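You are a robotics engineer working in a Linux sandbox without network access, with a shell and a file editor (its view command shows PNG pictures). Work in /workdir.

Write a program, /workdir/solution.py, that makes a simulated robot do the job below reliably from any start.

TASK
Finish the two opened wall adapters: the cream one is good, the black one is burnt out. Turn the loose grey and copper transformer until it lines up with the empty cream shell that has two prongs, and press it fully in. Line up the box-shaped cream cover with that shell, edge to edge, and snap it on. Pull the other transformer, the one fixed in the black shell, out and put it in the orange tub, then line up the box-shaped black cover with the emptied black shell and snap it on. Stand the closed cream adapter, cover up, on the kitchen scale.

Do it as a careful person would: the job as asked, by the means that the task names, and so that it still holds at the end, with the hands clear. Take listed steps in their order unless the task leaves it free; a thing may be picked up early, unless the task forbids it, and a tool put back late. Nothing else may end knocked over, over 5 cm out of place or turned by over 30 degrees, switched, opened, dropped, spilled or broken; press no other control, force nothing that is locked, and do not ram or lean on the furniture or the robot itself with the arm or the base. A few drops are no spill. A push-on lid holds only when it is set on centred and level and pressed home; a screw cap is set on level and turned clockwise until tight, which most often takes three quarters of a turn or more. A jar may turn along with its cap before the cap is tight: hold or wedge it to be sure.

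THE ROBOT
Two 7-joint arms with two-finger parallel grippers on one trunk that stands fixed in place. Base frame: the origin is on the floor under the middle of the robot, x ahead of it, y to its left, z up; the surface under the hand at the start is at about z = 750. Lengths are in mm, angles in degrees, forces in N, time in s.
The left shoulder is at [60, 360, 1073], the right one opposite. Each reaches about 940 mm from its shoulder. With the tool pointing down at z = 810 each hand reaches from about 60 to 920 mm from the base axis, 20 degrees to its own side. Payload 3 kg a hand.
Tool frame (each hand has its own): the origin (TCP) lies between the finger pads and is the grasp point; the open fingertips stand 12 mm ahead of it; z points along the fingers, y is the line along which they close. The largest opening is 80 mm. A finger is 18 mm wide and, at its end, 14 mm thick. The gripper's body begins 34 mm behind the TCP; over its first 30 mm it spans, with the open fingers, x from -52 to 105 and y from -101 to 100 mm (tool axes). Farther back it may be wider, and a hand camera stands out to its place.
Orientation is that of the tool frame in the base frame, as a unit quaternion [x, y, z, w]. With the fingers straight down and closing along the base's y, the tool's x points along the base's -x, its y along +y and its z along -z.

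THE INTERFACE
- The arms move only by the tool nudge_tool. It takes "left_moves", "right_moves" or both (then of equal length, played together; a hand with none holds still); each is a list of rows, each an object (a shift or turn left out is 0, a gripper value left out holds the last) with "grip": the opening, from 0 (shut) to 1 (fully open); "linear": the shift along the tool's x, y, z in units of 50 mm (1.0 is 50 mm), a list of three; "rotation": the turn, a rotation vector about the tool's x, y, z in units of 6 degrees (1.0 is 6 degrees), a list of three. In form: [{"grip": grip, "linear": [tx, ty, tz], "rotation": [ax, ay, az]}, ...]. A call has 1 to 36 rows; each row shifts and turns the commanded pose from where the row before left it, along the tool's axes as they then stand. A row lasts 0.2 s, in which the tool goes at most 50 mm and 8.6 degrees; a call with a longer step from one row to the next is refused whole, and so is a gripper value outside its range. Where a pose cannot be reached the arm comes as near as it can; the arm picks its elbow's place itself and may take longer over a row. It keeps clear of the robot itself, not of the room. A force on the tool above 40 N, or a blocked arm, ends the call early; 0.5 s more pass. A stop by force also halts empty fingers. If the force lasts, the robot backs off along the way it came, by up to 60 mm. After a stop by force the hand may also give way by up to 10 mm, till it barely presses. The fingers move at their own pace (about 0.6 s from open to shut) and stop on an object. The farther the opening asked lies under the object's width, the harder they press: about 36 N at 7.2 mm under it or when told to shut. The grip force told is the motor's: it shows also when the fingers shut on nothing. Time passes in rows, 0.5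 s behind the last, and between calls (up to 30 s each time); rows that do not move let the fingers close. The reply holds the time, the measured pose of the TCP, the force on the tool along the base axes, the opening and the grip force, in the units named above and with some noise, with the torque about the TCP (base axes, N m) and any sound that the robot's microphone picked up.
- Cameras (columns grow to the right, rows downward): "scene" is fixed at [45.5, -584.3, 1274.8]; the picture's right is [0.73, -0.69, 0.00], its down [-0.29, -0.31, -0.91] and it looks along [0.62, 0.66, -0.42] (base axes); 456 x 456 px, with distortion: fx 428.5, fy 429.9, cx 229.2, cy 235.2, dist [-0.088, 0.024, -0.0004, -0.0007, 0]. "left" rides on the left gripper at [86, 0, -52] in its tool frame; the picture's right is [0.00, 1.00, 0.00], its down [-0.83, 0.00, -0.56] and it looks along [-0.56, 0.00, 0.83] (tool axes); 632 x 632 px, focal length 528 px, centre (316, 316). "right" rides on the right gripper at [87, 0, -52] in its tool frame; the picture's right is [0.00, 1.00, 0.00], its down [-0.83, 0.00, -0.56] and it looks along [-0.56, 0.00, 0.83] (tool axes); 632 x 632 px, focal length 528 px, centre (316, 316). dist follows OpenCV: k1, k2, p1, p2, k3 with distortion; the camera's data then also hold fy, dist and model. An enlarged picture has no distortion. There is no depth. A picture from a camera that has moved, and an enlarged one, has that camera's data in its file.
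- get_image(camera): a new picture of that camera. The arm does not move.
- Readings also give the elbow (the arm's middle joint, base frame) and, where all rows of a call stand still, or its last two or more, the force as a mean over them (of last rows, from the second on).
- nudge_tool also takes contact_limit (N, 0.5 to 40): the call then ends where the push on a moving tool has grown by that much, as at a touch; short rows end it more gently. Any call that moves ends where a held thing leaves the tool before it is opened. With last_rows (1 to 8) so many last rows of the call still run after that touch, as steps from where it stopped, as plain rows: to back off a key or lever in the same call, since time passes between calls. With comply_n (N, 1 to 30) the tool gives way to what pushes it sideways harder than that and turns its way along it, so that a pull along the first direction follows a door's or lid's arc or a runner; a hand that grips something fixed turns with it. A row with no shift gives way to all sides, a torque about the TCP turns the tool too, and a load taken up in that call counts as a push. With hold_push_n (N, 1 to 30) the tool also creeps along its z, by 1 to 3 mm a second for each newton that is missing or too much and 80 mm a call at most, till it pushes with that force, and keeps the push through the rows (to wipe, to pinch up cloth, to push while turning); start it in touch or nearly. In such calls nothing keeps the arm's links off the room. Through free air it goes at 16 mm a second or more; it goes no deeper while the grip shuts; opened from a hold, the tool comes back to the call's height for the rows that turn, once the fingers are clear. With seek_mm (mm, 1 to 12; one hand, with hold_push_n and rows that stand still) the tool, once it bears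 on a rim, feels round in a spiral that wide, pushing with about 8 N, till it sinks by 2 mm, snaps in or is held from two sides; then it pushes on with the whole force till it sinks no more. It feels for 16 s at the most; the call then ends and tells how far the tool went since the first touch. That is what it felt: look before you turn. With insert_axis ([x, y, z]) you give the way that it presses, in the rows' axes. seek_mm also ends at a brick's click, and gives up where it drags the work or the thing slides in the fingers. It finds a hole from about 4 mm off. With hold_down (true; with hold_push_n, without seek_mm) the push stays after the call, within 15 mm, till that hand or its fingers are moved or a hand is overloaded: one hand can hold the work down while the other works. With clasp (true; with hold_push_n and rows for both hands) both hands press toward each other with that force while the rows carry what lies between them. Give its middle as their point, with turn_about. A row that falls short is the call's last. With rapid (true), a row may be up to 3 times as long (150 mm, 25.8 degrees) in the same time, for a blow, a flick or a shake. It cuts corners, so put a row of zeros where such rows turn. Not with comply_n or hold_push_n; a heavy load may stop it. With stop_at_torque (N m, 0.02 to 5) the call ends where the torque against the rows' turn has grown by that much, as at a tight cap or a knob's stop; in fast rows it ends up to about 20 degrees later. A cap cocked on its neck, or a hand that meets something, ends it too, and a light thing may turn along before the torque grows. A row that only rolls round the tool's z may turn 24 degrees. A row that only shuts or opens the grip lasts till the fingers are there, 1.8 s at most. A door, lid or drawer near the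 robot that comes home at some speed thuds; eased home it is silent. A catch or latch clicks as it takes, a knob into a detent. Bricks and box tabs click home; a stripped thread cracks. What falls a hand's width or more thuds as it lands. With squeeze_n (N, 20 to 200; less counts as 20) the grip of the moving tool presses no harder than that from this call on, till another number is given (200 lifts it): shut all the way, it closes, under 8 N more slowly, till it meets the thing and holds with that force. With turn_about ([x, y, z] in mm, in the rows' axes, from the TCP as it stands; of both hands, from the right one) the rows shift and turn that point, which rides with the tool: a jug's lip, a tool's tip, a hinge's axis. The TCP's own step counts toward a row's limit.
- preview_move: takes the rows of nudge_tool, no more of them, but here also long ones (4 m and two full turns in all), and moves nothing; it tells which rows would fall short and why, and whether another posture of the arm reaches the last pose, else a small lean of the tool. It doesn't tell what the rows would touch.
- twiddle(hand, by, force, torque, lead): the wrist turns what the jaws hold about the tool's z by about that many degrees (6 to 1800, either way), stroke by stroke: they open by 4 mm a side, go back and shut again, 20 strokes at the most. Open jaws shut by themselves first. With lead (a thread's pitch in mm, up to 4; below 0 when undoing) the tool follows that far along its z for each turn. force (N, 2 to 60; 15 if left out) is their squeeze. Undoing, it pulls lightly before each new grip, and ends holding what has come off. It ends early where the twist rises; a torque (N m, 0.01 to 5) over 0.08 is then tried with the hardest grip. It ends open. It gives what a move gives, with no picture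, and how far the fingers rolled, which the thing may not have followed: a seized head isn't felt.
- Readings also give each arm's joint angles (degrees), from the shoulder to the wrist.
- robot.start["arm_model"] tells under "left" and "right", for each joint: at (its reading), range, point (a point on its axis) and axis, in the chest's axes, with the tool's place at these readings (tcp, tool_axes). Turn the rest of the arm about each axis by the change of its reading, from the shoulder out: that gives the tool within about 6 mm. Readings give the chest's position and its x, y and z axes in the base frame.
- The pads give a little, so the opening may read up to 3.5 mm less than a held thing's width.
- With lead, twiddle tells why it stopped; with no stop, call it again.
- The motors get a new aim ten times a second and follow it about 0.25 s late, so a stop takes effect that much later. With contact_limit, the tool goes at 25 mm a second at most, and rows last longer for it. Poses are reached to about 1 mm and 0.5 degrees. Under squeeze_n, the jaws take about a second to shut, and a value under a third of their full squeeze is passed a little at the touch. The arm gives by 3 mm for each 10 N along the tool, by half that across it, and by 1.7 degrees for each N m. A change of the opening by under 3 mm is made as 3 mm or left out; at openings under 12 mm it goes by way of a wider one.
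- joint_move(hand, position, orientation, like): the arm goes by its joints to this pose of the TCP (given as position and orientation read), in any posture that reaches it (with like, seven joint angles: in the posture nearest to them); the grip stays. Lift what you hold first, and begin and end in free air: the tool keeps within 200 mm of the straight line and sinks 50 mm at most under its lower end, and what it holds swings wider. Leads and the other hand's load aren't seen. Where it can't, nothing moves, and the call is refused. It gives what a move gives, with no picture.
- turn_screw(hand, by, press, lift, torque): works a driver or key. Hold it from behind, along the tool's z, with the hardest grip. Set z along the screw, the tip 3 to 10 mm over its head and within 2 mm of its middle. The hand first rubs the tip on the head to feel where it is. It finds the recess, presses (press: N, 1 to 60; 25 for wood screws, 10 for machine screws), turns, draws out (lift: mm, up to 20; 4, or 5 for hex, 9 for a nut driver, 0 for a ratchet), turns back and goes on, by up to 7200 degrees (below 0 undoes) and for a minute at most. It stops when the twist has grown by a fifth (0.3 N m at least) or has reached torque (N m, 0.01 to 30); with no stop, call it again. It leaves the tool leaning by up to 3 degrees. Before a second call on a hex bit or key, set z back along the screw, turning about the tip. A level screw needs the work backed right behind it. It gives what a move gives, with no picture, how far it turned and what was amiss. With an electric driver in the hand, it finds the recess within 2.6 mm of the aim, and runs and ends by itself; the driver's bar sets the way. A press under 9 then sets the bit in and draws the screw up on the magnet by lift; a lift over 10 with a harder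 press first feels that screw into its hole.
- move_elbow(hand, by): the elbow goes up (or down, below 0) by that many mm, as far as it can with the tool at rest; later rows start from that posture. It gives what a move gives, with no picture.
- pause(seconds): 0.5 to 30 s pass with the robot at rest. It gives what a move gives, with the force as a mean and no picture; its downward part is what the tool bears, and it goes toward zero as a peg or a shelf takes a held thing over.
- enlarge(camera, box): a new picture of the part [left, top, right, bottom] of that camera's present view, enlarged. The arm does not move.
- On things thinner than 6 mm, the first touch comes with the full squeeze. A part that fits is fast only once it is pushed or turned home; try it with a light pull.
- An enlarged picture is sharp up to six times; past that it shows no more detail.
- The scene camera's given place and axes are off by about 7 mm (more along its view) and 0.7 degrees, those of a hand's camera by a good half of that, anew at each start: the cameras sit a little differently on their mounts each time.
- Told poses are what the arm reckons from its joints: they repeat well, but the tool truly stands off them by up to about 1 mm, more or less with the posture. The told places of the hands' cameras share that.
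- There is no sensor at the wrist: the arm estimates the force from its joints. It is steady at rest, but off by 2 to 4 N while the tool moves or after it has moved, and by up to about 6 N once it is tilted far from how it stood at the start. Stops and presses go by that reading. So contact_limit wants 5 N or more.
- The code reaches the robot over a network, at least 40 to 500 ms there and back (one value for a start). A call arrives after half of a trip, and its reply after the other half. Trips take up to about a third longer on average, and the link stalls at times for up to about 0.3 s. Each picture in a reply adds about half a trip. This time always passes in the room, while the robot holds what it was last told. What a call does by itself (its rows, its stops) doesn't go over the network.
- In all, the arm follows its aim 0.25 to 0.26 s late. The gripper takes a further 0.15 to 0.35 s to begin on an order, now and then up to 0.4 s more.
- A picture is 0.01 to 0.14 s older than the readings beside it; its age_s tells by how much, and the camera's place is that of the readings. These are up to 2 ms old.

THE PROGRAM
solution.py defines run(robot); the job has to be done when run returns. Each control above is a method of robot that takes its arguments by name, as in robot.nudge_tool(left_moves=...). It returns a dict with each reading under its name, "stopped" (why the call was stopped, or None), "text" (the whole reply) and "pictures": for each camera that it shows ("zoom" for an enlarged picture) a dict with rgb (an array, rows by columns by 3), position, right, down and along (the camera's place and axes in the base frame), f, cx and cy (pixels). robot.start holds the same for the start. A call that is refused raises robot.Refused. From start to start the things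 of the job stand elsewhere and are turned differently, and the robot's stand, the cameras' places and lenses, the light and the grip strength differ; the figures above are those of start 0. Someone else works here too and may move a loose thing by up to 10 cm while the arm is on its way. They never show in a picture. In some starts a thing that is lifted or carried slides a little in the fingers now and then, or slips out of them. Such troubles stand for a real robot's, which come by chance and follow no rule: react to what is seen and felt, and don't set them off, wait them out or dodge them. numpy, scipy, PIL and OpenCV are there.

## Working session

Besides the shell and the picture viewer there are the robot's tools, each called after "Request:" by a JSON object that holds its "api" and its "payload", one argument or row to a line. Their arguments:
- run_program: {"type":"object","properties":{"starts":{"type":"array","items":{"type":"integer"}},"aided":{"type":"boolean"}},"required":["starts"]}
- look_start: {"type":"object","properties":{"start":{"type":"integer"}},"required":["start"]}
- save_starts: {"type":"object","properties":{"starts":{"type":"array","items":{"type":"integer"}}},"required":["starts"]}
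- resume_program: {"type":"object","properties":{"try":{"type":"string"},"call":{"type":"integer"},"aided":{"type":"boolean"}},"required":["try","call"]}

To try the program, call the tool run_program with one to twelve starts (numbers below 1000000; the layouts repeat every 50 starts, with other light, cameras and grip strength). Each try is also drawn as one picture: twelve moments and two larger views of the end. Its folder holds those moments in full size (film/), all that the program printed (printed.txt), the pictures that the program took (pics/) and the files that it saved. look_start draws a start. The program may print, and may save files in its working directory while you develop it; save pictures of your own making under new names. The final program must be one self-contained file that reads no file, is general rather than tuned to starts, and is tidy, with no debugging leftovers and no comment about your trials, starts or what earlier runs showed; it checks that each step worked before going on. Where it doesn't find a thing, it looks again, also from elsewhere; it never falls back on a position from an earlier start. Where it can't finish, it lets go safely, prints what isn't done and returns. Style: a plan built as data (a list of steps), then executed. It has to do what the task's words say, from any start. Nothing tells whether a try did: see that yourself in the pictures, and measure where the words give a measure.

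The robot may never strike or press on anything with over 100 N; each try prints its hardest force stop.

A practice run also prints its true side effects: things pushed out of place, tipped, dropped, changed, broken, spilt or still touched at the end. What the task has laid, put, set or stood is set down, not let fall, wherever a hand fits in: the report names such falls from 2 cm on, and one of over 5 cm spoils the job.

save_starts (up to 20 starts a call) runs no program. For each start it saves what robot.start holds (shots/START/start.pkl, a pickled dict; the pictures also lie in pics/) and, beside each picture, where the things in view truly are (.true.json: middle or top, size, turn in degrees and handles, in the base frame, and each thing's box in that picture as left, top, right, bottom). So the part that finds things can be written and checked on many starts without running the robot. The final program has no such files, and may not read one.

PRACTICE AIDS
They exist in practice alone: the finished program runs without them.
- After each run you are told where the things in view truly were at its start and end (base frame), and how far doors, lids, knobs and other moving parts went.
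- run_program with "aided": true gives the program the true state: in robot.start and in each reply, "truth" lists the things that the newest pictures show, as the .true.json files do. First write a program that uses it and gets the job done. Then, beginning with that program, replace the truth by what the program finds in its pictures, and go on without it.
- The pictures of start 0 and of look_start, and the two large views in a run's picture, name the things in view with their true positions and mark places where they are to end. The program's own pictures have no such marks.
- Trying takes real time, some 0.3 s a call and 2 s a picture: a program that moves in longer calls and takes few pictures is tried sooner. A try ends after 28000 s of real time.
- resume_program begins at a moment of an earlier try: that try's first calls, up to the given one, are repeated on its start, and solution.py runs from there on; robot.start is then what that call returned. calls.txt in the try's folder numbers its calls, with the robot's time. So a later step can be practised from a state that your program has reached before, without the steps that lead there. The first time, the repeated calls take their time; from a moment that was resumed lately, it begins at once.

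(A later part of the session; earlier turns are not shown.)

```bash
cd /workdir && cat build.sh && wc -l src/*.py && cat src/a_geometry.py src/b_shapes.py
```

```text
#!/bin/sh
cd /workdir
if [ "$1" = final ]; then cat src/[a-y]_*.py > solution.py; else cat src/[a-z]_*.py > solution.py; fi
python -c "import solution" && wc -l solution.py
   91 src/a_geometry.py
  214 src/b_shapes.py
  329 src/c_vision.py
  148 src/d_arms.py
  204 src/e_bench.py
  430 src/f_worker.py
  279 src/g_job.py
   86 src/z_dev.py
 1781 total
"""Finish two opened wall adapters with a two-armed robot.

The job is the list PLAN at the end of this file. Things are found by fitting solid models to
the hand cameras' pictures, and every grasp and every set-down begins with a fresh look.
Lengths are in mm, angles in degrees, forces in N. Poses are 4 x 4 matrices in the base frame.
"""
import functools
import itertools
from collections import Counter
from dataclasses import dataclass, field

import cv2
import numpy as np
from scipy.optimize import least_squares, linear_sum_assignment
from scipy.spatial import ConvexHull
from scipy.spatial.transform import Rotation

TABLE = 750.0


class Trouble(Exception):
    """An action did not work out; it may be tried again."""


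# ---------------------------------------------------------------------------------------- poses

def shift(x=0.0, y=0.0, z=0.0):
    pose = np.eye(4)
    pose[:3, 3] = x, y, z
    return pose


def turn(x=0.0, y=0.0, z=0.0):
    """The pose of a rotation vector."""
    pose = np.eye(4)
    pose[:3, :3] = cv2.Rodrigues(np.radians([x, y, z]).astype(float))[0]
    return pose


def twist(values):
    return shift(*values[:3]) @ turn(*values[3:])


def about(point, motion):
    """A motion in the base's axes, centred on a point."""
    return shift(*point) @ motion @ shift(*np.negative(point))


def invert(pose):
    return np.linalg.inv(pose)


def transform(pose, points):
    return points @ pose[:3, :3].T + pose[:3, 3]


def rotation_vector(pose):
    return Rotation.from_matrix(pose[:3, :3]).as_rotvec(degrees=True)


def heading(pose):
    """The turn about the vertical, read from the pose's y axis."""
    return np.degrees(np.arctan2(-pose[0, 1], pose[1, 1]))


def lean(pose):
    return np.degrees(np.arccos(np.clip(pose[2, 2], -1, 1)))


def apart(a, b):
    """The distance and the angle between two poses."""
    return np.linalg.norm(a[:3, 3] - b[:3, 3]), np.linalg.norm(rotation_vector(invert(a) @ b))


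def within(a, b, distance, angle):
    d, t = apart(a, b)
    return d <= distance and t <= angle


def levelling(up):
    """The shortest turn that makes a roughly upward direction vertical."""
    axis = np.cross(up, (0, 0, 1))
    sine = np.linalg.norm(axis) + 1e-12
    return turn(*axis / sine * np.degrees(np.arctan2(sine, up[2])))


def pointing_down(yaw=0.0, tilt=0.0):
    """Fingers down. At yaw 0 the camera is on the robot's side; a positive tilt raises it."""
    return turn(z=yaw) @ turn(y=180 + tilt)


# --------------------------------------------------------------------------------------- shapes

MAT = (56, 47, 40)
CREAM = (205, 175, 138)
BLACK = (35, 32, 29)


class Solid:
    """A convex piece of one colour, perhaps with another one cut out of it as a cavity.

    The edges of traced pieces are looked for in pictures.
    """

    def __init__(self, corners, colour, traced=True, cavity=None):
        self.corners = np.array(corners, float)
        self.colour = np.array(colour, float)
        self.traced, self.cavity = traced, cavity
        self.hull = ConvexHull(self.corners)
        self.planes = np.unique(self.hull.equations.round(5), axis=0)

    def moved(self, pose, traced):
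        cavity = self.cavity and self.cavity.moved(pose, traced)
        return Solid(transform(pose, self.corners), self.colour, self.traced and traced, cavity)

    def crossing(self, start, rays):
        """How far along each ray the piece begins and ends, and its normals there."""
        normals = self.planes[:, :3]
        slope = rays @ normals.T + 1e-12
        reach = -(normals @ start + self.planes[:, 3]) / slope
        entries, exits = np.where(slope < 0, reach, -np.inf), np.where(slope > 0, reach, np.inf)
        return entries.max(1), exits.min(1), normals[entries.argmax(1)], normals[exits.argmin(1)]

    def surface(self, start, rays):
        """How far along each ray the surface lies (infinite at a miss), its normal and its colour."""
        entry, end, normal, _ = self.crossing(start, rays)
        colour = np.tile(self.colour, (len(rays), 1))
        if self.cavity:
            mouth, wall, _, outward = self.cavity.crossing(start, rays)
            inside = (mouth <= entry) & (entry < wall)
            entry[inside], normal[inside], colour[inside] = wall[inside], -outward[inside], self.cavity.colour
        return np.where((entry > 0) & (entry < end), entry, np.inf), normal, colour

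    def edge_pieces(self, length):
        """Short pieces of the edges: middle, half length as a vector, the two faces' normals."""
        normals = self.hull.equations[:, :3]
        for face, (vertices, neighbours) in enumerate(zip(self.hull.simplices, self.hull.neighbors)):
            for k, other in enumerate(neighbours):
                a, b = self.corners[np.delete(vertices, k)]
                size = np.linalg.norm(b - a)
                if other > face and size > 1.3 and normals[face] @ normals[other] < 0.9999:
                    count = int(np.ceil(size / length))
                    for i in range(count):
                        yield (a + (b - a) * (i + 0.5) / count, (b - a) / count / 2,
                               normals[face], normals[other])


class Shape:
    """A thing's model. Its origin is the middle of its underside; it is gripped along its x.

    It looks much the same after a half turn about the point (0, pivot). A shiny one mirrors the room.
    """

    def __init__(self, solids, piece=5.0, pivot=0.0, shiny=False):
        self.solids, self.pivot, self.shiny = solids, pivot, shiny
        self.corners = np.vstack([s.corners for s in solids])
        self.low, self.high = self.corners.min(0), self.corners.max(0)
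        self.middle = np.array([0, 0, self.high[2] / 2])
        traced = [s for solid in solids for s in (solid, solid.cavity) if s and s.traced]
        self.edges = np.array([edge for solid in traced for edge in solid.edge_pieces(piece)])

    def joined(self, other, pose, traced=True):
        """This shape with another one fixed to it at a pose in this one's frame."""
        return Shape(self.solids + [solid.moved(pose, traced) for solid in other.solids], pivot=other.pivot)

    def rests(self):
        """Its poses at the origin when it lies on each of its sides; first upright, then on its two ends."""
        rests = []
        for side in (turn(), turn(x=90), turn(x=-90), turn(y=90), turn(y=-90), turn(x=180)):
            centred = side @ shift(*-self.middle)
            planes = ConvexHull(transform(centred, self.corners)).equations
            floor = planes[(planes[:, 3] / np.minimum(planes[:, 2], -1e-6)).argmin()]
            rests.append(shift(z=-floor[3]) @ levelling(-floor[:3]) @ centred)
        return rests

    def side_down(self, pose):
        """The index of the rest that is nearest to a pose."""
        return int(np.argmax([rest[2, :3] @ pose[2, :3] for rest in self.rests]))


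def box(x, y, z, colour, **options):
    return Solid(list(itertools.product(x, y, z)), colour, **options)


def rounded(levels, colour, centre=(0, 0), **options):
    """A piece with rounded corners; each level is (z, half width, half length, corner radius)."""
    arc = np.radians([0, 30, 60, 90])
    return Solid([(centre[0] + sx * (hx - r + r * np.cos(a)), centre[1] + sy * (hy - r + r * np.sin(a)), z)
                  for z, hx, hy, r in levels for a in arc for sx in (-1, 1) for sy in (-1, 1)],
                 colour, **options)


def patch(hx, hy, r, z, colour, **options):
    """A mark on a level face."""
    return rounded([(z - 0.2, hx, hy, r), (z, hx, hy, r)], colour, **options)


def wire(a, b, z, colour):
    return Solid([(x + dx, y + dy, h) for x, y in (a, b) for dx in (-0.6, 0.6) for dy in (-0.6, 0.6)
                  for h in (z, z + 1.2)], colour, traced=False)


def transformer_shape():
    flange, red = (200, 170, 132), (135, 48, 35)
    return Shape([
        box((-10.6, 10.6), (-23.1, 23.1), (0, 37.9), (90, 77, 66)),
        box((-22.1, 22.1), (-16.2, 16.2), (31.8, 33), flange),
        box((-22, 22), (-16, 16), (5, 6.2), (130, 105, 80), traced=False),
        box((-21.7, 21.7), (-15.7, 15.7), (4.9, 5), flange),
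        rounded([(z, 20.5, 14.5, 6) for z in (6.2, 31.8)], (205, 115, 62), traced=False),
        box((-18.8, 18.8), (23.3, 24.8), (5, 29.8), (125, 84, 44)),
        Solid([(8.5 + 4.6 * np.cos(a), y, 19.5 + 4.6 * np.sin(a)) for a in np.arange(8) * np.pi / 4
               for y in (24.8, 33.3)], (42, 52, 82), traced=False),
        wire((-18, 11.5), (-13, 4.5), 33, red), wire((-13, 0), (-18, -11.5), 33, red),
        wire((18, 11.5), (13, 0), 33, (165, 120, 40)), wire((13, -4.5), (18, -11.5), 33, (50, 52, 72))])


def shell_shape(colour, inside, rim_shows):
    prongs = [box((-47, -30), (y - 0.8, y + 0.8), (8, 14.2), (128, 112, 95)) for y in (5.65, 18.35)]
    cavity = rounded([(z, 28.5, 38.5, 3.5) for z in (3, 21.6)], inside, traced=rim_shows)
    return Shape([
        rounded([(0, 29, 39, 3.3), (2.3, 31, 41, 5.3), (21.5, 31, 41, 5.3)], colour, cavity=cavity),
        box((-3.5, 3.5), (40, 47), (8, 15), colour, traced=False), *prongs])


def cover_shape(colour, label, ink, pivot):
    lines = [box((-17.8, 17.8), (y - h, y + h), (30, 30.1), ink)
             for y, h in ((-4.37, 1.95), (-13.16, 1.55), (-22, 1.7))]
    cavity = rounded([(-0.1, 28.8, 38.8, 3.5), (27.5, 27, 37, 3.5)], 0.8 * np.array(colour), traced=False)
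    return Shape([
        rounded([(0, 31, 41, 5.7), (26, 29.3, 39.4, 5.7), (29, 27.9, 38, 4.7), (30, 26, 36, 2.7)], colour, cavity=cavity),
        box((-22.1, 22.1), (-29.2, 1), (29.9, 30.05), label), *lines], pivot=pivot)


def tub_shape():
    cavity = rounded([(4, 74, 91, 8), (65.1, 80, 97.2, 10)], (135, 62, 42), traced=False)
    return Shape([rounded([(0, 77, 94, 10), (61, 82.5, 100, 12)], (105, 48, 32), traced=False, cavity=cavity),
                  rounded([(z, 86, 103.3, 16) for z in (61, 65)], (150, 75, 50), cavity=cavity)], piece=14)


TRANSFORMER = transformer_shape()
CREAM_SHELL = shell_shape(CREAM, (150, 128, 100), rim_shows=False)
BLACK_SHELL = shell_shape(BLACK, (34, 30, 27), rim_shows=True)
CREAM_COVER = cover_shape(CREAM, (195, 168, 132), (150, 126, 98), pivot=0.0)
BLACK_COVER = cover_shape(BLACK, (50, 45, 41), (97, 86, 74), pivot=-13.2)
TUB = tub_shape()
SCALE = Shape([rounded([(0, 83, 108, 18), (16, 85, 110, 20), (18, 83.5, 108.5, 19)], (205, 188, 175)),
               patch(29, 13, 0.5, 18.05, (150, 145, 115), centre=(0, -86)),
               patch(9, 9, 8.9, 18.05, (80, 70, 64), centre=(55, -86))], piece=14, shiny=True)

TRANSFORMER_SEAT = shift(z=3)   # in a shell's frame
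COVER_SEAT = shift(z=22)
TUB_FLOOR = 4.0
SCALE_PAN = shift(0, 18, 18)
SCALE_DISPLAY = shift(0, -86, 18)

OPEN_CREAM_ADAPTER = CREAM_SHELL.joined(TRANSFORMER, TRANSFORMER_SEAT, traced=False)
OPEN_BLACK_ADAPTER = BLACK_SHELL.joined(TRANSFORMER, TRANSFORMER_SEAT)
CREAM_ADAPTER = CREAM_SHELL.joined(CREAM_COVER, COVER_SEAT)
BLACK_ADAPTER = BLACK_SHELL.joined(BLACK_COVER, COVER_SEAT)


def gripper_boxes(opening):
    """The gripper as boxes in the tool frame, (x range, y range, z range) each; fingers first."""
    gap = opening / 2
    finger = [((-9, 9), (gap, gap + 14), (-6, 12)), ((-10, 10), (gap + 2, gap + 24), (-23, -5)),
              ((-10, 10), (gap + 10, gap + 28), (-35, -21))]
    fingers = [(x, (s * y[0], s * y[1]), z) for s in (-1, 1) for x, y, z in finger]
    return fingers + [((-19, 19), (-101, 101), (-60, -34)), ((-27, 27), (-101, 101), (-92, -60)),
                      ((-31, 31), (-90, 90), (-108, -92)), ((-44, 44), (-44, 44), (-250, -108)),
                      ((-52, -30), (-16, 16), (-85, -45)), ((30, 85), (-6, 6), (-92, -66)),
                      ((76, 108), (-13, 13), (-80, -48))]


def box_frame(ranges):
    """Points along the edges of a box."""
    lines = [np.linspace(a, b, int(abs(b - a) / 7) + 2) for a, b in ranges]
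    return np.vstack([list(itertools.product(*[lines[k] if k == along else ranges[k] for k in range(3)]))
                      for along in range(3)])


@functools.cache
def gripper_frame(opening):
    return np.vstack([box_frame(ranges) for ranges in gripper_boxes(opening)])


def cast(origin, rays, placed):
    """Follow rays into placed shapes: the depth, colour and index of what each ray meets."""
    depth = np.full(len(rays), np.inf)
    colour = np.tile(np.array(MAT, float), (len(rays), 1))
    owner = np.full(len(rays), -1)
    for index, (shape, pose) in enumerate(placed):
        start, local = transform(invert(pose), origin), rays @ pose[:3, :3]
        to_middle = (shape.low + shape.high) / 2 - start
        miss = np.linalg.norm(np.cross(local, to_middle), axis=1) / np.linalg.norm(local, axis=1)
        near = np.flatnonzero(miss < np.linalg.norm(shape.high - shape.low) / 2)
        for solid in shape.solids if len(near) else ():
            reach, normal, tint = solid.surface(start, local[near])
            hit = reach < depth[near]
            depth[near[hit]], owner[near[hit]] = reach[hit], index
            colour[near[hit]] = tint[hit] * (0.58 + 0.42 * normal[hit] @ pose[2, :3])[:, None]
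    return depth, colour, owner
```

```bash
cd /workdir && cat src/c_vision.py
```

```text
# --------------------------------------------------------------------------------------- vision

# A freedom of a pose is a shift and a turn in the base's axes.
ALL_FREEDOMS = np.eye(6)
ON_TABLE = ALL_FREEDOMS[[0, 1, 5]]
LEVEL = ALL_FREEDOMS[[0, 1, 2, 5]]
TUMBLES = [turn(x, y) for x in (0, -18, 18) for y in (0, -18, 18)]
HUE = 2.5


def told_camera(picture):
    pose = np.eye(4)
    pose[:3] = np.column_stack([picture[key] for key in ("right", "down", "along", "position")])
    return pose


class View:
    """One picture of a hand camera."""

    def __init__(self, picture, tool, opening, mount):
        self.rgb = np.asarray(picture["rgb"], np.float32)
        self.focal = picture["f"]
        self.centre = np.array([picture["cx"], picture["cy"]]) - 0.5
        self.told, self.tool, self.opening = told_camera(picture), tool, opening
        self.remount(mount)

    def remount(self, mount):
        """Apply the correction of the camera's told place, and mark what the fingers hide."""
        self.camera = self.told @ mount
        self.origin = self.camera[:3, 3]
        self.open_view = np.ones(self.rgb.shape[:2], np.float32)
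        for ranges in gripper_boxes(self.opening)[:6]:
            corners = transform(self.tool, np.array(list(itertools.product(*ranges)), float))
            cv2.fillConvexPoly(self.open_view, cv2.convexHull(self.project(corners).astype(np.int32)), 0)

    def project(self, points, camera=None):
        camera = self.camera if camera is None else camera
        local = (points - camera[:3, 3]) @ camera[:3, :3]
        return self.centre + self.focal * local[..., :2] / np.maximum(local[..., 2:], 1.0)

    def rays(self, pixels):
        """Rays scaled so that a distance along them is the depth in the picture."""
        return np.column_stack([(pixels - self.centre) / self.focal, np.ones(len(pixels))]) @ self.camera[:3, :3].T

    def depth(self, points):
        return (points - self.origin) @ self.camera[:3, 2]

    def sample(self, pixels, image=None):
        image = self.rgb if image is None else image
        grid = np.clip(pixels, -9, 9999).astype(np.float32).reshape(pixels.shape[0], -1, 2)
        values = cv2.remap(image, grid, None, cv2.INTER_LINEAR)
        return values.reshape(pixels.shape[:-1] + image.shape[2:])

    def sees(self, pixels):
        return self.sample(pixels, self.open_view) > 0.99

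    def draw(self, pixels, shape, pose, others):
        """What some pixels should show of a placed shape and its surroundings.

        Gives their depth and colour, which of them lie on the shape, and which show a background that
        cannot be foretold: a shiny thing, or the room beyond the table.
        """
        rays = self.rays(pixels.reshape(-1, 2))
        depth, colour, owner = cast(self.origin, rays, [(shape, pose), *others])
        shiny = [index for index, (other, _) in enumerate(others, 1) if other.shiny]
        unknown = np.isin(owner, shiny) | ((owner < 0) & (rays[:, 2] > -0.25))
        colour[unknown] = MAT
        return [part.reshape(pixels.shape[:-1] + part.shape[1:]) for part in (depth, colour, owner == 0, unknown)]

    def plan_view(self, xs, ys, z, cell, others):
        """The level plane at height z seen from above (rows along y), and where nothing hides it."""
        unhidden = cv2.erode(self.open_view, np.ones((21, 21)))
        for shape, pose in others:
            corners = transform(pose, shape.corners)
            if self.depth(corners).min() > 20:
                outline = cv2.convexHull(self.project(corners).astype(np.int32))
                cv2.fillConvexPoly(unhidden, outline, 0)
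                cv2.polylines(unhidden, [outline], True, 0, 15)
        pixels = self.project(np.stack([*np.meshgrid(xs, ys), np.full((len(ys), len(xs)), z)], -1))
        blur = 0.4 * cell * self.focal / max(self.origin[2] - z, 80)
        return self.sample(pixels, cv2.GaussianBlur(self.rgb, (0, 0), blur)), self.sample(pixels, unhidden) > 0.99

    def covered(self, z, cell):
        """Grid lines over the part of the plane at height z that the picture shows well."""
        rays = self.rays(np.array(list(itertools.product(np.linspace(0, self.rgb.shape[0], 5), repeat=2))))
        drop = self.origin[2] - z
        spots = self.origin[:2] + rays[:, :2] * (drop / np.maximum(-rays[:, 2:], 0.45))
        return [np.arange(a, b, cell) for a, b in zip(spots.min(0), spots.max(0))]


def stepped(pose, freedoms, values):
    return about(pose[:3, 3], twist(values @ freedoms)) @ pose


class Outline:
    """The edges that a placed shape should show, and the picture's contrast across each of them."""

    def __init__(self, view, shape, pose, others, reach):
        self.view, self.pose = view, pose
        middle, half, first, second = shape.edges.transpose(1, 0, 2)
        toward = transform(invert(pose), view.origin) - middle
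        faces = np.stack([(first * toward).sum(1) > 0, (second * toward).sum(1) > 0])
        keep = (faces[0] != faces[1]) | (faces[0] & ((first * second).sum(1) < 0.3))
        middle, half = middle[keep], half[keep]
        points = transform(pose, middle)
        pixels = view.project(points)
        along = view.project(transform(pose, middle + half)) - pixels
        length = np.linalg.norm(along, axis=1) + 1e-6
        across = along[:, ::-1] * [1, -1] / length[:, None]
        probes = np.stack([pixels + 0.7 * across, pixels - 0.7 * across])
        depth, colour, own, unknown = view.draw(probes, shape, pose, others)
        step = colour[0] - colour[1]
        contrast = np.linalg.norm(step, axis=1) / np.linalg.norm(colour.mean(0), axis=1)
        keep = ((depth.min(0) > view.depth(points) - 4) & own.any(0) & (contrast > 0.25)
                & (length > 1) & view.sees(pixels + along) & view.sees(pixels - along))
        self.points, self.pixels, self.across = middle[keep], pixels[keep], across[keep]
        self.length = 2 * np.linalg.norm(half[keep], axis=1)
        if keep.sum() < 8:
            raise Trouble("too little of the thing is in view")
        self.scale = view.focal / np.median(view.depth(points[keep]))
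        span = int(max(reach * self.scale, 3)) + 3
        self.offsets = np.arange(-span, span + 1)
        grid = (self.pixels[:, None, None] + self.offsets[:, None, None] * self.across[:, None, None]
                + np.linspace(-0.8, 0.8, 7)[:, None] * along[keep][:, None, None])
        unit = np.abs(step[keep]) / np.abs(step[keep]).sum(1, keepdims=True)
        profile = np.einsum("nsc,nc->ns", view.sample(grid).mean(2), unit).astype(np.float32)
        slope = np.gradient(cv2.GaussianBlur(profile, (7, 1), 0.9), axis=1)
        slope *= np.sign(np.where(unknown.any(0)[keep, None], slope, step[keep].sum(1, keepdims=True)))
        level = profile[:, span - 3:span + 4].mean(1, keepdims=True) + 10
        self.response = slope / level / (0.25 * contrast[keep][:, None])

    def misfit(self, pose, camera=None):
        """How far across its edge each point moves, in pixels, with another pose or camera."""
        return ((self.view.project(transform(pose, self.points), camera) - self.pixels) * self.across).sum(1)

    def best_on_grid(self, freedoms, ranges):
        """The pose, out of a grid along three freedoms, whose edges meet the most contrast."""
        moves = np.array([self.misfit(stepped(self.pose, freedoms, step)) for step in np.eye(3)])
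        grid = np.array(list(itertools.product(*[np.linspace(-r, r, 15) for r in ranges])))
        width = 2 * int(0.5 * self.scale * ranges[0] / 7) + 1
        support = cv2.dilate(np.tanh(2 * self.response).astype(np.float32), np.ones((1, width)))
        columns = np.clip(np.rint(grid @ moves).astype(int) - self.offsets[0], 0, len(self.offsets) - 1)
        total = support[np.arange(len(self.points)), columns] @ self.length / self.length.sum()
        total -= 0.02 * ((grid / ranges) ** 2).sum(1)
        return stepped(self.pose, freedoms, grid[total.argmax()])

    def peaks(self):
        """Where across each edge the picture has its step, and how far to trust that."""
        inner = self.response[:, 3:-3]
        column = (inner * (1 - 0.3 * (self.offsets[3:-3] / self.offsets[-4]) ** 2)).argmax(1) + 3
        a, b, c = (self.response[np.arange(len(column)), column + k] for k in (-1, 0, 1))
        is_peak = (b >= a) & (b >= c) & (b > 0.1)
        offset = self.offsets[column] + np.where(is_peak, 0.5 * (a - c) / np.minimum(a - 2 * b + c, -1e-6), 0)
        return offset, is_peak * np.tanh(2 * b) * self.length / self.length.max()

    def refined(self, freedoms):
        """The best fitting pose, and the share of the edges that it finds in the picture."""
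        offset, trust = self.peaks()
        moves = np.array([self.misfit(stepped(self.pose, freedoms, 0.1 * s)) * 10 for s in np.eye(len(freedoms))]).T
        step = np.zeros(len(freedoms))
        for softness in (3.0, 2.0, 1.2, 0.8, 0.8):
            weight = trust / (1 + ((moves @ step - offset) / softness) ** 2)
            step = np.linalg.solve(moves.T @ (weight[:, None] * moves) + 0.5 * np.eye(len(step)),
                                   moves.T @ (weight * offset))
        found = (np.abs(moves @ step - offset) < max(1.0, 0.5 * self.scale)) & (trust > 0)
        return stepped(self.pose, freedoms, step), self.length @ found / self.length.sum()


def fit(view, shape, pose, others, coarse=ON_TABLE, fine=ON_TABLE, ranges=(6.0, 6.0, 7.0)):
    """Draw a roughly known pose onto the picture's edges; gives it and the share of edges found."""
    size = np.abs(shape.corners[:, :2]).max()
    outline = Outline(view, shape, pose, others, ranges[0] + size * np.radians(ranges[2]))
    pose = outline.best_on_grid(coarse, np.array(ranges))
    for reach in (1.6, 1.0, 0.8):
        pose, share = Outline(view, shape, pose, others, reach).refined(fine)
    return pose, share


def tones(rgb):
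    """Colours on a logarithmic scale, with their hue brought out."""
    logs = np.log(np.asarray(rgb, np.float32) + 12)
    grey = logs.mean(-1, keepdims=True)
    return grey + HUE * (logs - grey)


def likeness(view, shape, pose, others):
    """How well the picture's colours follow the placed shape's (up to 1), and the share in view."""
    hull = cv2.convexHull(view.project(transform(pose, shape.corners)).astype(np.float32))
    pitch = max(np.sqrt(cv2.contourArea(hull) / 3000), 1.0)
    low, high = hull[:, 0].min(0) - 6 * pitch, hull[:, 0].max(0) + 6 * pitch
    pixels = np.stack(np.meshgrid(*[np.arange(a, b, pitch) for a, b in zip(low, high)]), -1)
    _, drawn, own, unknown = view.draw(pixels, shape, pose, others)
    seen = view.sees(pixels)
    near = (cv2.dilate(own.astype(np.uint8), np.ones((9, 9))) > 0) & seen
    near &= cv2.dilate(unknown.astype(np.uint8), np.ones((3, 3))) == 0
    if (own & near).sum() < 100:
        return 0.0, 0.0
    shown = view.sample(pixels, cv2.GaussianBlur(view.rgb, (0, 0), 0.4 * pitch))
    a, b = (tones(cv2.GaussianBlur(image.astype(np.float32), (0, 0), 0.7))[near] for image in (drawn, shown))
    a, b = a - a.mean(0), b - b.mean(0)
    gain = np.sqrt((b * b).sum() / (a * a).sum())
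    match = (a * b).sum() / np.sqrt((a * a).sum() * (b * b).sum() + 1e-9)
    return match * min(1.0, 1.8 * gain, 2.2 / gain), (own & seen).sum() * pitch ** 2 / cv2.contourArea(hull)


def candidates(view, shape, resting, others, count):
    """Poses at which a resting shape, shifted and turned on the table, resembles the picture."""
    corners = transform(resting, shape.corners)
    top = corners[:, 2].max() - 3
    cell = (np.linalg.norm(corners[:, :2], axis=1).max() + 3) / 24
    axis = np.arange(-48.5, 49) * cell / 2
    above = np.array([0, 0, 5000.0])
    spots = np.stack([*np.meshgrid(axis, axis), np.full((98, 98), top)], -1)
    drawn = cast(above, spots.reshape(-1, 3) - above, [(shape, resting)])[1].reshape(98, 98, 3).astype(np.float32)
    drawn = tones(cv2.GaussianBlur(cv2.resize(drawn, (49, 49), interpolation=cv2.INTER_AREA), (0, 0), 0.6))
    xs, ys = view.covered(top, cell)
    shown, seen = view.plan_view(xs, ys, top, cell, others)
    if seen.sum() < 400:
        return
    shown = tones(np.where(seen[..., None], shown, np.percentile(shown[seen], 35, axis=0)))
    disc = (np.hypot(*np.mgrid[-24:25, -24:25]) <= 24).astype(np.float32)
    mean = cv2.filter2D(shown, -1, disc / disc.sum())
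    spread = np.sqrt((cv2.filter2D(shown * shown, -1, disc / disc.sum()) - mean * mean).sum(2) + 0.02)
    padded = cv2.copyMakeBorder(shown, 24, 24, 24, 24, cv2.BORDER_REFLECT_101)
    yaws, scores = np.arange(0, 360, 10), []
    for yaw in yaws:
        pattern = cv2.warpAffine(drawn, cv2.getRotationMatrix2D((24, 24), -float(yaw), 1), (49, 49),
                                 borderMode=cv2.BORDER_REPLICATE)
        pattern = (pattern - pattern[disc > 0].mean(0)) * disc[..., None]
        scores.append(cv2.matchTemplate(padded, pattern / np.linalg.norm(pattern), cv2.TM_CCORR))
    best, which = np.max(scores, 0) * seen / spread / np.sqrt(disc.sum()), np.argmax(scores, 0)
    for _ in range(count):
        row, column = np.unravel_index(best.argmax(), best.shape)
        if best[row, column] < 0.25:
            return
        yield best[row, column], shift(xs[column], ys[row]) @ turn(z=yaws[which[row, column]]) @ resting
        cv2.circle(best, (int(column), int(row)), 14, 0, -1)


@dataclass
class Match:
    """A shape's fitted pose, how well it explains the picture (up to 1), and its share in view."""
    view: View
    pose: np.ndarray
    score: float = 0.0
    visible: float = 0.0

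    def worth(self):
        return self.score * min(1.0, 0.3 + 0.8 * self.visible)


def examine(view, shape, pose, others, **options):
    try:
        pose, share = fit(view, shape, pose, others, **options)
    except Trouble:
        return Match(view, pose)
    alike, visible = likeness(view, shape, pose, others)
    return Match(view, pose, 0.5 * (alike + share), visible)


def examine_both_ways(view, shape, pose, others, doubt=0.0, **options):
    """The better match of a pose and of its half turn; the half turn has to win by the doubt."""
    first = examine(view, shape, pose, others, **options)
    second = examine(view, shape, first.pose @ shift(y=2 * shape.pivot) @ turn(z=180), others, **options)
    return second if second.score > first.score + doubt else first


def explore(shape, match, others):
    """Improve a doubtful match by fitting it afresh after leaning it to each side."""
    for _ in range(3):
        start = match
        middle = transform(start.pose, shape.middle)
        for tumble in TUMBLES:
            if match.score > 0.85:
                return match
            found = examine(match.view, shape, about(middle, tumble) @ start.pose, others,
                            fine=ALL_FREEDOMS, ranges=(6.0, 6.0, 10.0))
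            if found.score > match.score + 0.025:
                match = found
        if match is start:
            break
    return match


def search(views, shape, resting, others, masked=True):
    """The likeliest matches of a resting shape anywhere in some pictures, the best one first.

    The height of each match is fitted too. Masked, the other things' places are left out.
    """
    leads = [(worth, view, pose) for view in views
             for worth, pose in candidates(view, shape, resting, others if masked else [], 3)]
    leads.sort(key=lambda lead: -lead[0])
    matches = []
    for _, view, pose in leads[:3 + len(views)]:
        match = examine_both_ways(view, shape, pose, others, fine=LEVEL)
        if masked:
            ray = match.pose[:3, 3] - view.origin
            match.pose = shift(*ray * (resting[2, 3] - match.pose[2, 3]) / ray[2]) @ match.pose
        matches.append(match)
    return sorted(matches, key=Match.worth, reverse=True)


def busyness(view, pose, xs, ys):
    """How much dark fine detail a picture shows on a grid in a pose's plane."""
    grid = np.stack([*np.meshgrid(xs, ys), np.zeros((len(ys), len(xs)))], -1)
    shown = np.log(view.sample(view.project(transform(pose, grid))).mean(2) + 15)
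    return cv2.morphologyEx(cv2.GaussianBlur(shown, (0, 0), 0.8), cv2.MORPH_BLACKHAT, np.ones((9, 9))).mean()


def calibrated(views, shape, pose, others):
    """The camera's mount and the thing's pose that best suit several views, and the misfit in pixels."""
    fits = [fit(view, shape, pose, others, ranges=(10.0, 10.0, 7.0))[0] for view in views]
    fits = [fit(view, shape, rough, others, fine=ALL_FREEDOMS, ranges=(2.0, 2.0, 1.0))[0]
            for view, rough in zip(views, fits)]
    outlines = [Outline(view, shape, own, others, 1.0) for view, own in zip(views, fits)]
    offsets, trust = (np.concatenate(part) for part in zip(*[outline.peaks() for outline in outlines]))

    def misfits(values):
        mount, moved = twist(values[:6]), stepped(pose, ON_TABLE, values[6:])
        return np.concatenate([outline.misfit(moved, outline.view.told @ mount) for outline in outlines]) - offsets

    def residuals(values):
        return np.concatenate([np.sqrt(trust) * misfits(values), values[:6] / [4, 4, 4, 0.5, 0.5, 0.5]])

    values = least_squares(residuals, np.zeros(9), loss="soft_l1").x
    values = least_squares(residuals, values, loss="cauchy", f_scale=0.8).x
    return twist(values[:6]), stepped(pose, ON_TABLE, values[6:]), np.median(np.abs(misfits(values))[trust > 0])
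```

```bash
cd /workdir && cat src/d_arms.py
```

```text
# ----------------------------------------------------------------------------------------- arms

UPPER_ARM, FOREARM, WRIST, FLANGE = 327.0, 393.0, 88.0, 207.0


class Hand:
    """One arm: its latest readings, what it holds, what it can reach, and its straight moves."""

    def __init__(self, arms, name, start):
        self.arms, self.name = arms, name
        self.side = 1 if name == "right" else -1
        self.shoulder = np.add(start["chest position"], start["arm_model"][name]["point"][0])
        self.rest = shift(400, -480 * self.side, 1050) @ pointing_down()
        self.posture = list(start[f"{name}_joint angles"])
        self.mount = np.eye(4)
        self.load = None      # the thing held
        self.grasp = None
        self.hold = None      # the tool's pose in that thing's frame
        self.shunned = []     # poses that it has failed to get to
        self.cramped = False  # its posture has kept it from a move
        self.read(start)
        self.lens = invert(self.pose) @ told_camera(start["pictures"][name])

    def read(self, reply):
        self.pose = shift(*reply[f"{self.name}_position"])
        self.pose[:3, :3] = Rotation.from_quat(reply[f"{self.name}_orientation"]).as_matrix()
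        self.opening = reply[f"{self.name}_gripper_width"]
        self.force = np.array(reply[f"{self.name}_wrist_force"])
        if self.load:
            self.load.pose = self.pose @ invert(self.hold)

    def look(self):
        picture = self.arms.call("get_image", camera=self.name)["pictures"][self.name]
        return View(picture, self.pose, self.opening, self.mount)

    def bearing(self, point):
        return np.degrees(np.arctan2(point[1] - self.shoulder[1], point[0] - self.shoulder[0]))

    def roll(self, pose):
        """How far the wrist is rolled at a pose."""
        yaw = heading(levelling(-pose[:3, 2]) @ pose)
        return (self.side * (yaw - self.bearing(pose[:3, 3])) + 135) % 360 - 135

    def facing(self, point, distance, roll, tilt):
        """The pose from which the camera looks straight at a point."""
        down = pointing_down(self.bearing(point) + self.side * roll, tilt)
        return shift(*point) @ down @ shift(*-self.lens[:3, 3] - distance * self.lens[:3, 2])

    def strain(self, pose):
        """How near a pose is to the arm's limits: 0 when it is easy, infinite when out of reach."""
        flange = pose[:3, 3] - FLANGE * pose[:3, 2] - self.shoulder
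        along = flange @ pose[:3, 2]
        stretch = np.hypot(along, np.linalg.norm(flange - along * pose[:3, 2]) - WRIST)
        roll = abs(self.roll(pose) - 45) / 147
        if not 190 < stretch < 705 or roll > 1:
            return np.inf
        radius = np.hypot(*flange[:2])
        outward = np.arctan2(pose[:2, 2] @ flange[:2] / radius, -pose[2, 2])
        forearm = (np.arctan2(WRIST * np.sin(outward) - flange[2], radius - WRIST * np.cos(outward))
                   + np.arccos((stretch ** 2 + FOREARM ** 2 - UPPER_ARM ** 2) / (2 * stretch * FOREARM)))
        if np.degrees(forearm + outward) > 104:   # the wrist bends back no farther
            return np.inf
        across = max(0.0, self.side * pose[1, 3] + 50) / 150
        failed = sum(within(pose, other, 80, 10) for other in self.shunned)
        return max(0.0, (stretch - 620) / 60, (265 - stretch) / 28) ** 2 + 2 * roll ** 6 + across ** 2 + 5 * failed

    def effort(self, goal):
        """A measure of the way from here to a pose."""
        return abs(self.roll(goal) - self.roll(self.pose)) / 120 + apart(self.pose, goal)[0] / 600

    def path(self, goal, pace):
        """Poses along the straight way to a goal, turning the way round that the wrist allows."""
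        first, last = (np.array([*pose[:3, 3], *-rotation_vector(levelling(-pose[:3, 2]))[:2],
                                 self.bearing(pose[:3, 3]) + self.side * self.roll(pose)])
                       for pose in (self.pose, goal))
        count = int(max(np.linalg.norm((last - first)[:3]) / pace, np.linalg.norm((last - first)[3:]) / 7)) + 1
        return [shift(x, y, z) @ turn(lean_x, lean_y) @ pointing_down(yaw)
                for x, y, z, lean_x, lean_y, yaw in np.linspace(first, last, count + 1)]

    def command(self, rows, **options):
        reply = self.arms.call("nudge_tool", **{f"{self.name}_moves": rows}, **options)
        if self.load and self.opening < self.grasp.width - 12:
            thing, self.load = self.load, None
            thing.astray = True
            raise Trouble(f"the {thing.name} slipped out of the fingers")
        if self.load and self.load.parts and "pop" in self.arms.sounds:
            raise Trouble(f"the {self.load.name} came apart")
        return reply

    def move(self, goal, pace=None, touch=None):
        """Go straight to a pose. Given a force, stop at such a touch; tells whether there was one."""
        options = {"contact_limit": touch} if touch else {}
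        leaving = goal[2, 3] > self.pose[2, 3] + 20 and within(self.pose, goal, 100, 5)
        for _ in range(4):
            path = self.path(goal, pace or (20.0 if self.load else 40.0))
            rows = [{"linear": (step[:3, 3] / 50).tolist(), "rotation": (rotation_vector(step) / 6).tolist()}
                    for step in (invert(a) @ b for a, b in zip(path, path[1:]))]
            reply = self.command(rows[:36], **options)
            stop = reply["stopped"]
            if stop and touch and "force" in stop:
                return True
            if stop and not leaving and "left the tool" not in stop:
                break
            if not stop and len(rows) <= 36 and ("out of reach" not in reply["text"] or within(self.pose, goal, 6, 3)):
                return False
        self.shunned.append(goal)
        self.cramped = not stop
        raise Trouble(f"the {self.name} hand did not get where it was sent ({stop or 'out of reach'})")

    def unwind(self):
        """Back out and go to the resting place by the joints, in the posture that the arm had at first."""
        self.cramped = False
        self.command([{"linear": [0, 0, -0.4]}] * 5)
        self.arms.call("joint_move", hand=self.name, position=self.rest[:3, 3].tolist(), like=self.posture,
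                       orientation=Rotation.from_matrix(self.rest[:3, :3]).as_quat().tolist())

    def set_opening(self, opening):
        """Move the fingers, and wait until they stand still."""
        for _ in range(4):
            before = self.opening
            self.command([{"grip": opening / 80}])
            if abs(self.opening - opening) < 1.5 or abs(self.opening - before) < 0.3:
                return


class Arms:
    """The robot's controls, with both hands and the sounds heard so far."""

    def __init__(self, robot):
        self.robot = robot
        self.sounds = ""
        self.right, self.left = self.hands = [Hand(self, name, robot.start) for name in ("right", "left")]

    def other(self, hand):
        return self.left if hand is self.right else self.right

    def call(self, control, **arguments):
        try:
            reply = getattr(self.robot, control)(**arguments)
        except self.robot.Refused as refusal:
            raise Trouble(f"{control} was refused ({refusal})") from refusal
        self.sounds += "".join(line for line in reply["text"].splitlines() if line.startswith("heard"))
        if "left_position" in reply:
            for hand in self.hands:
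                hand.read(reply)
        return reply
```

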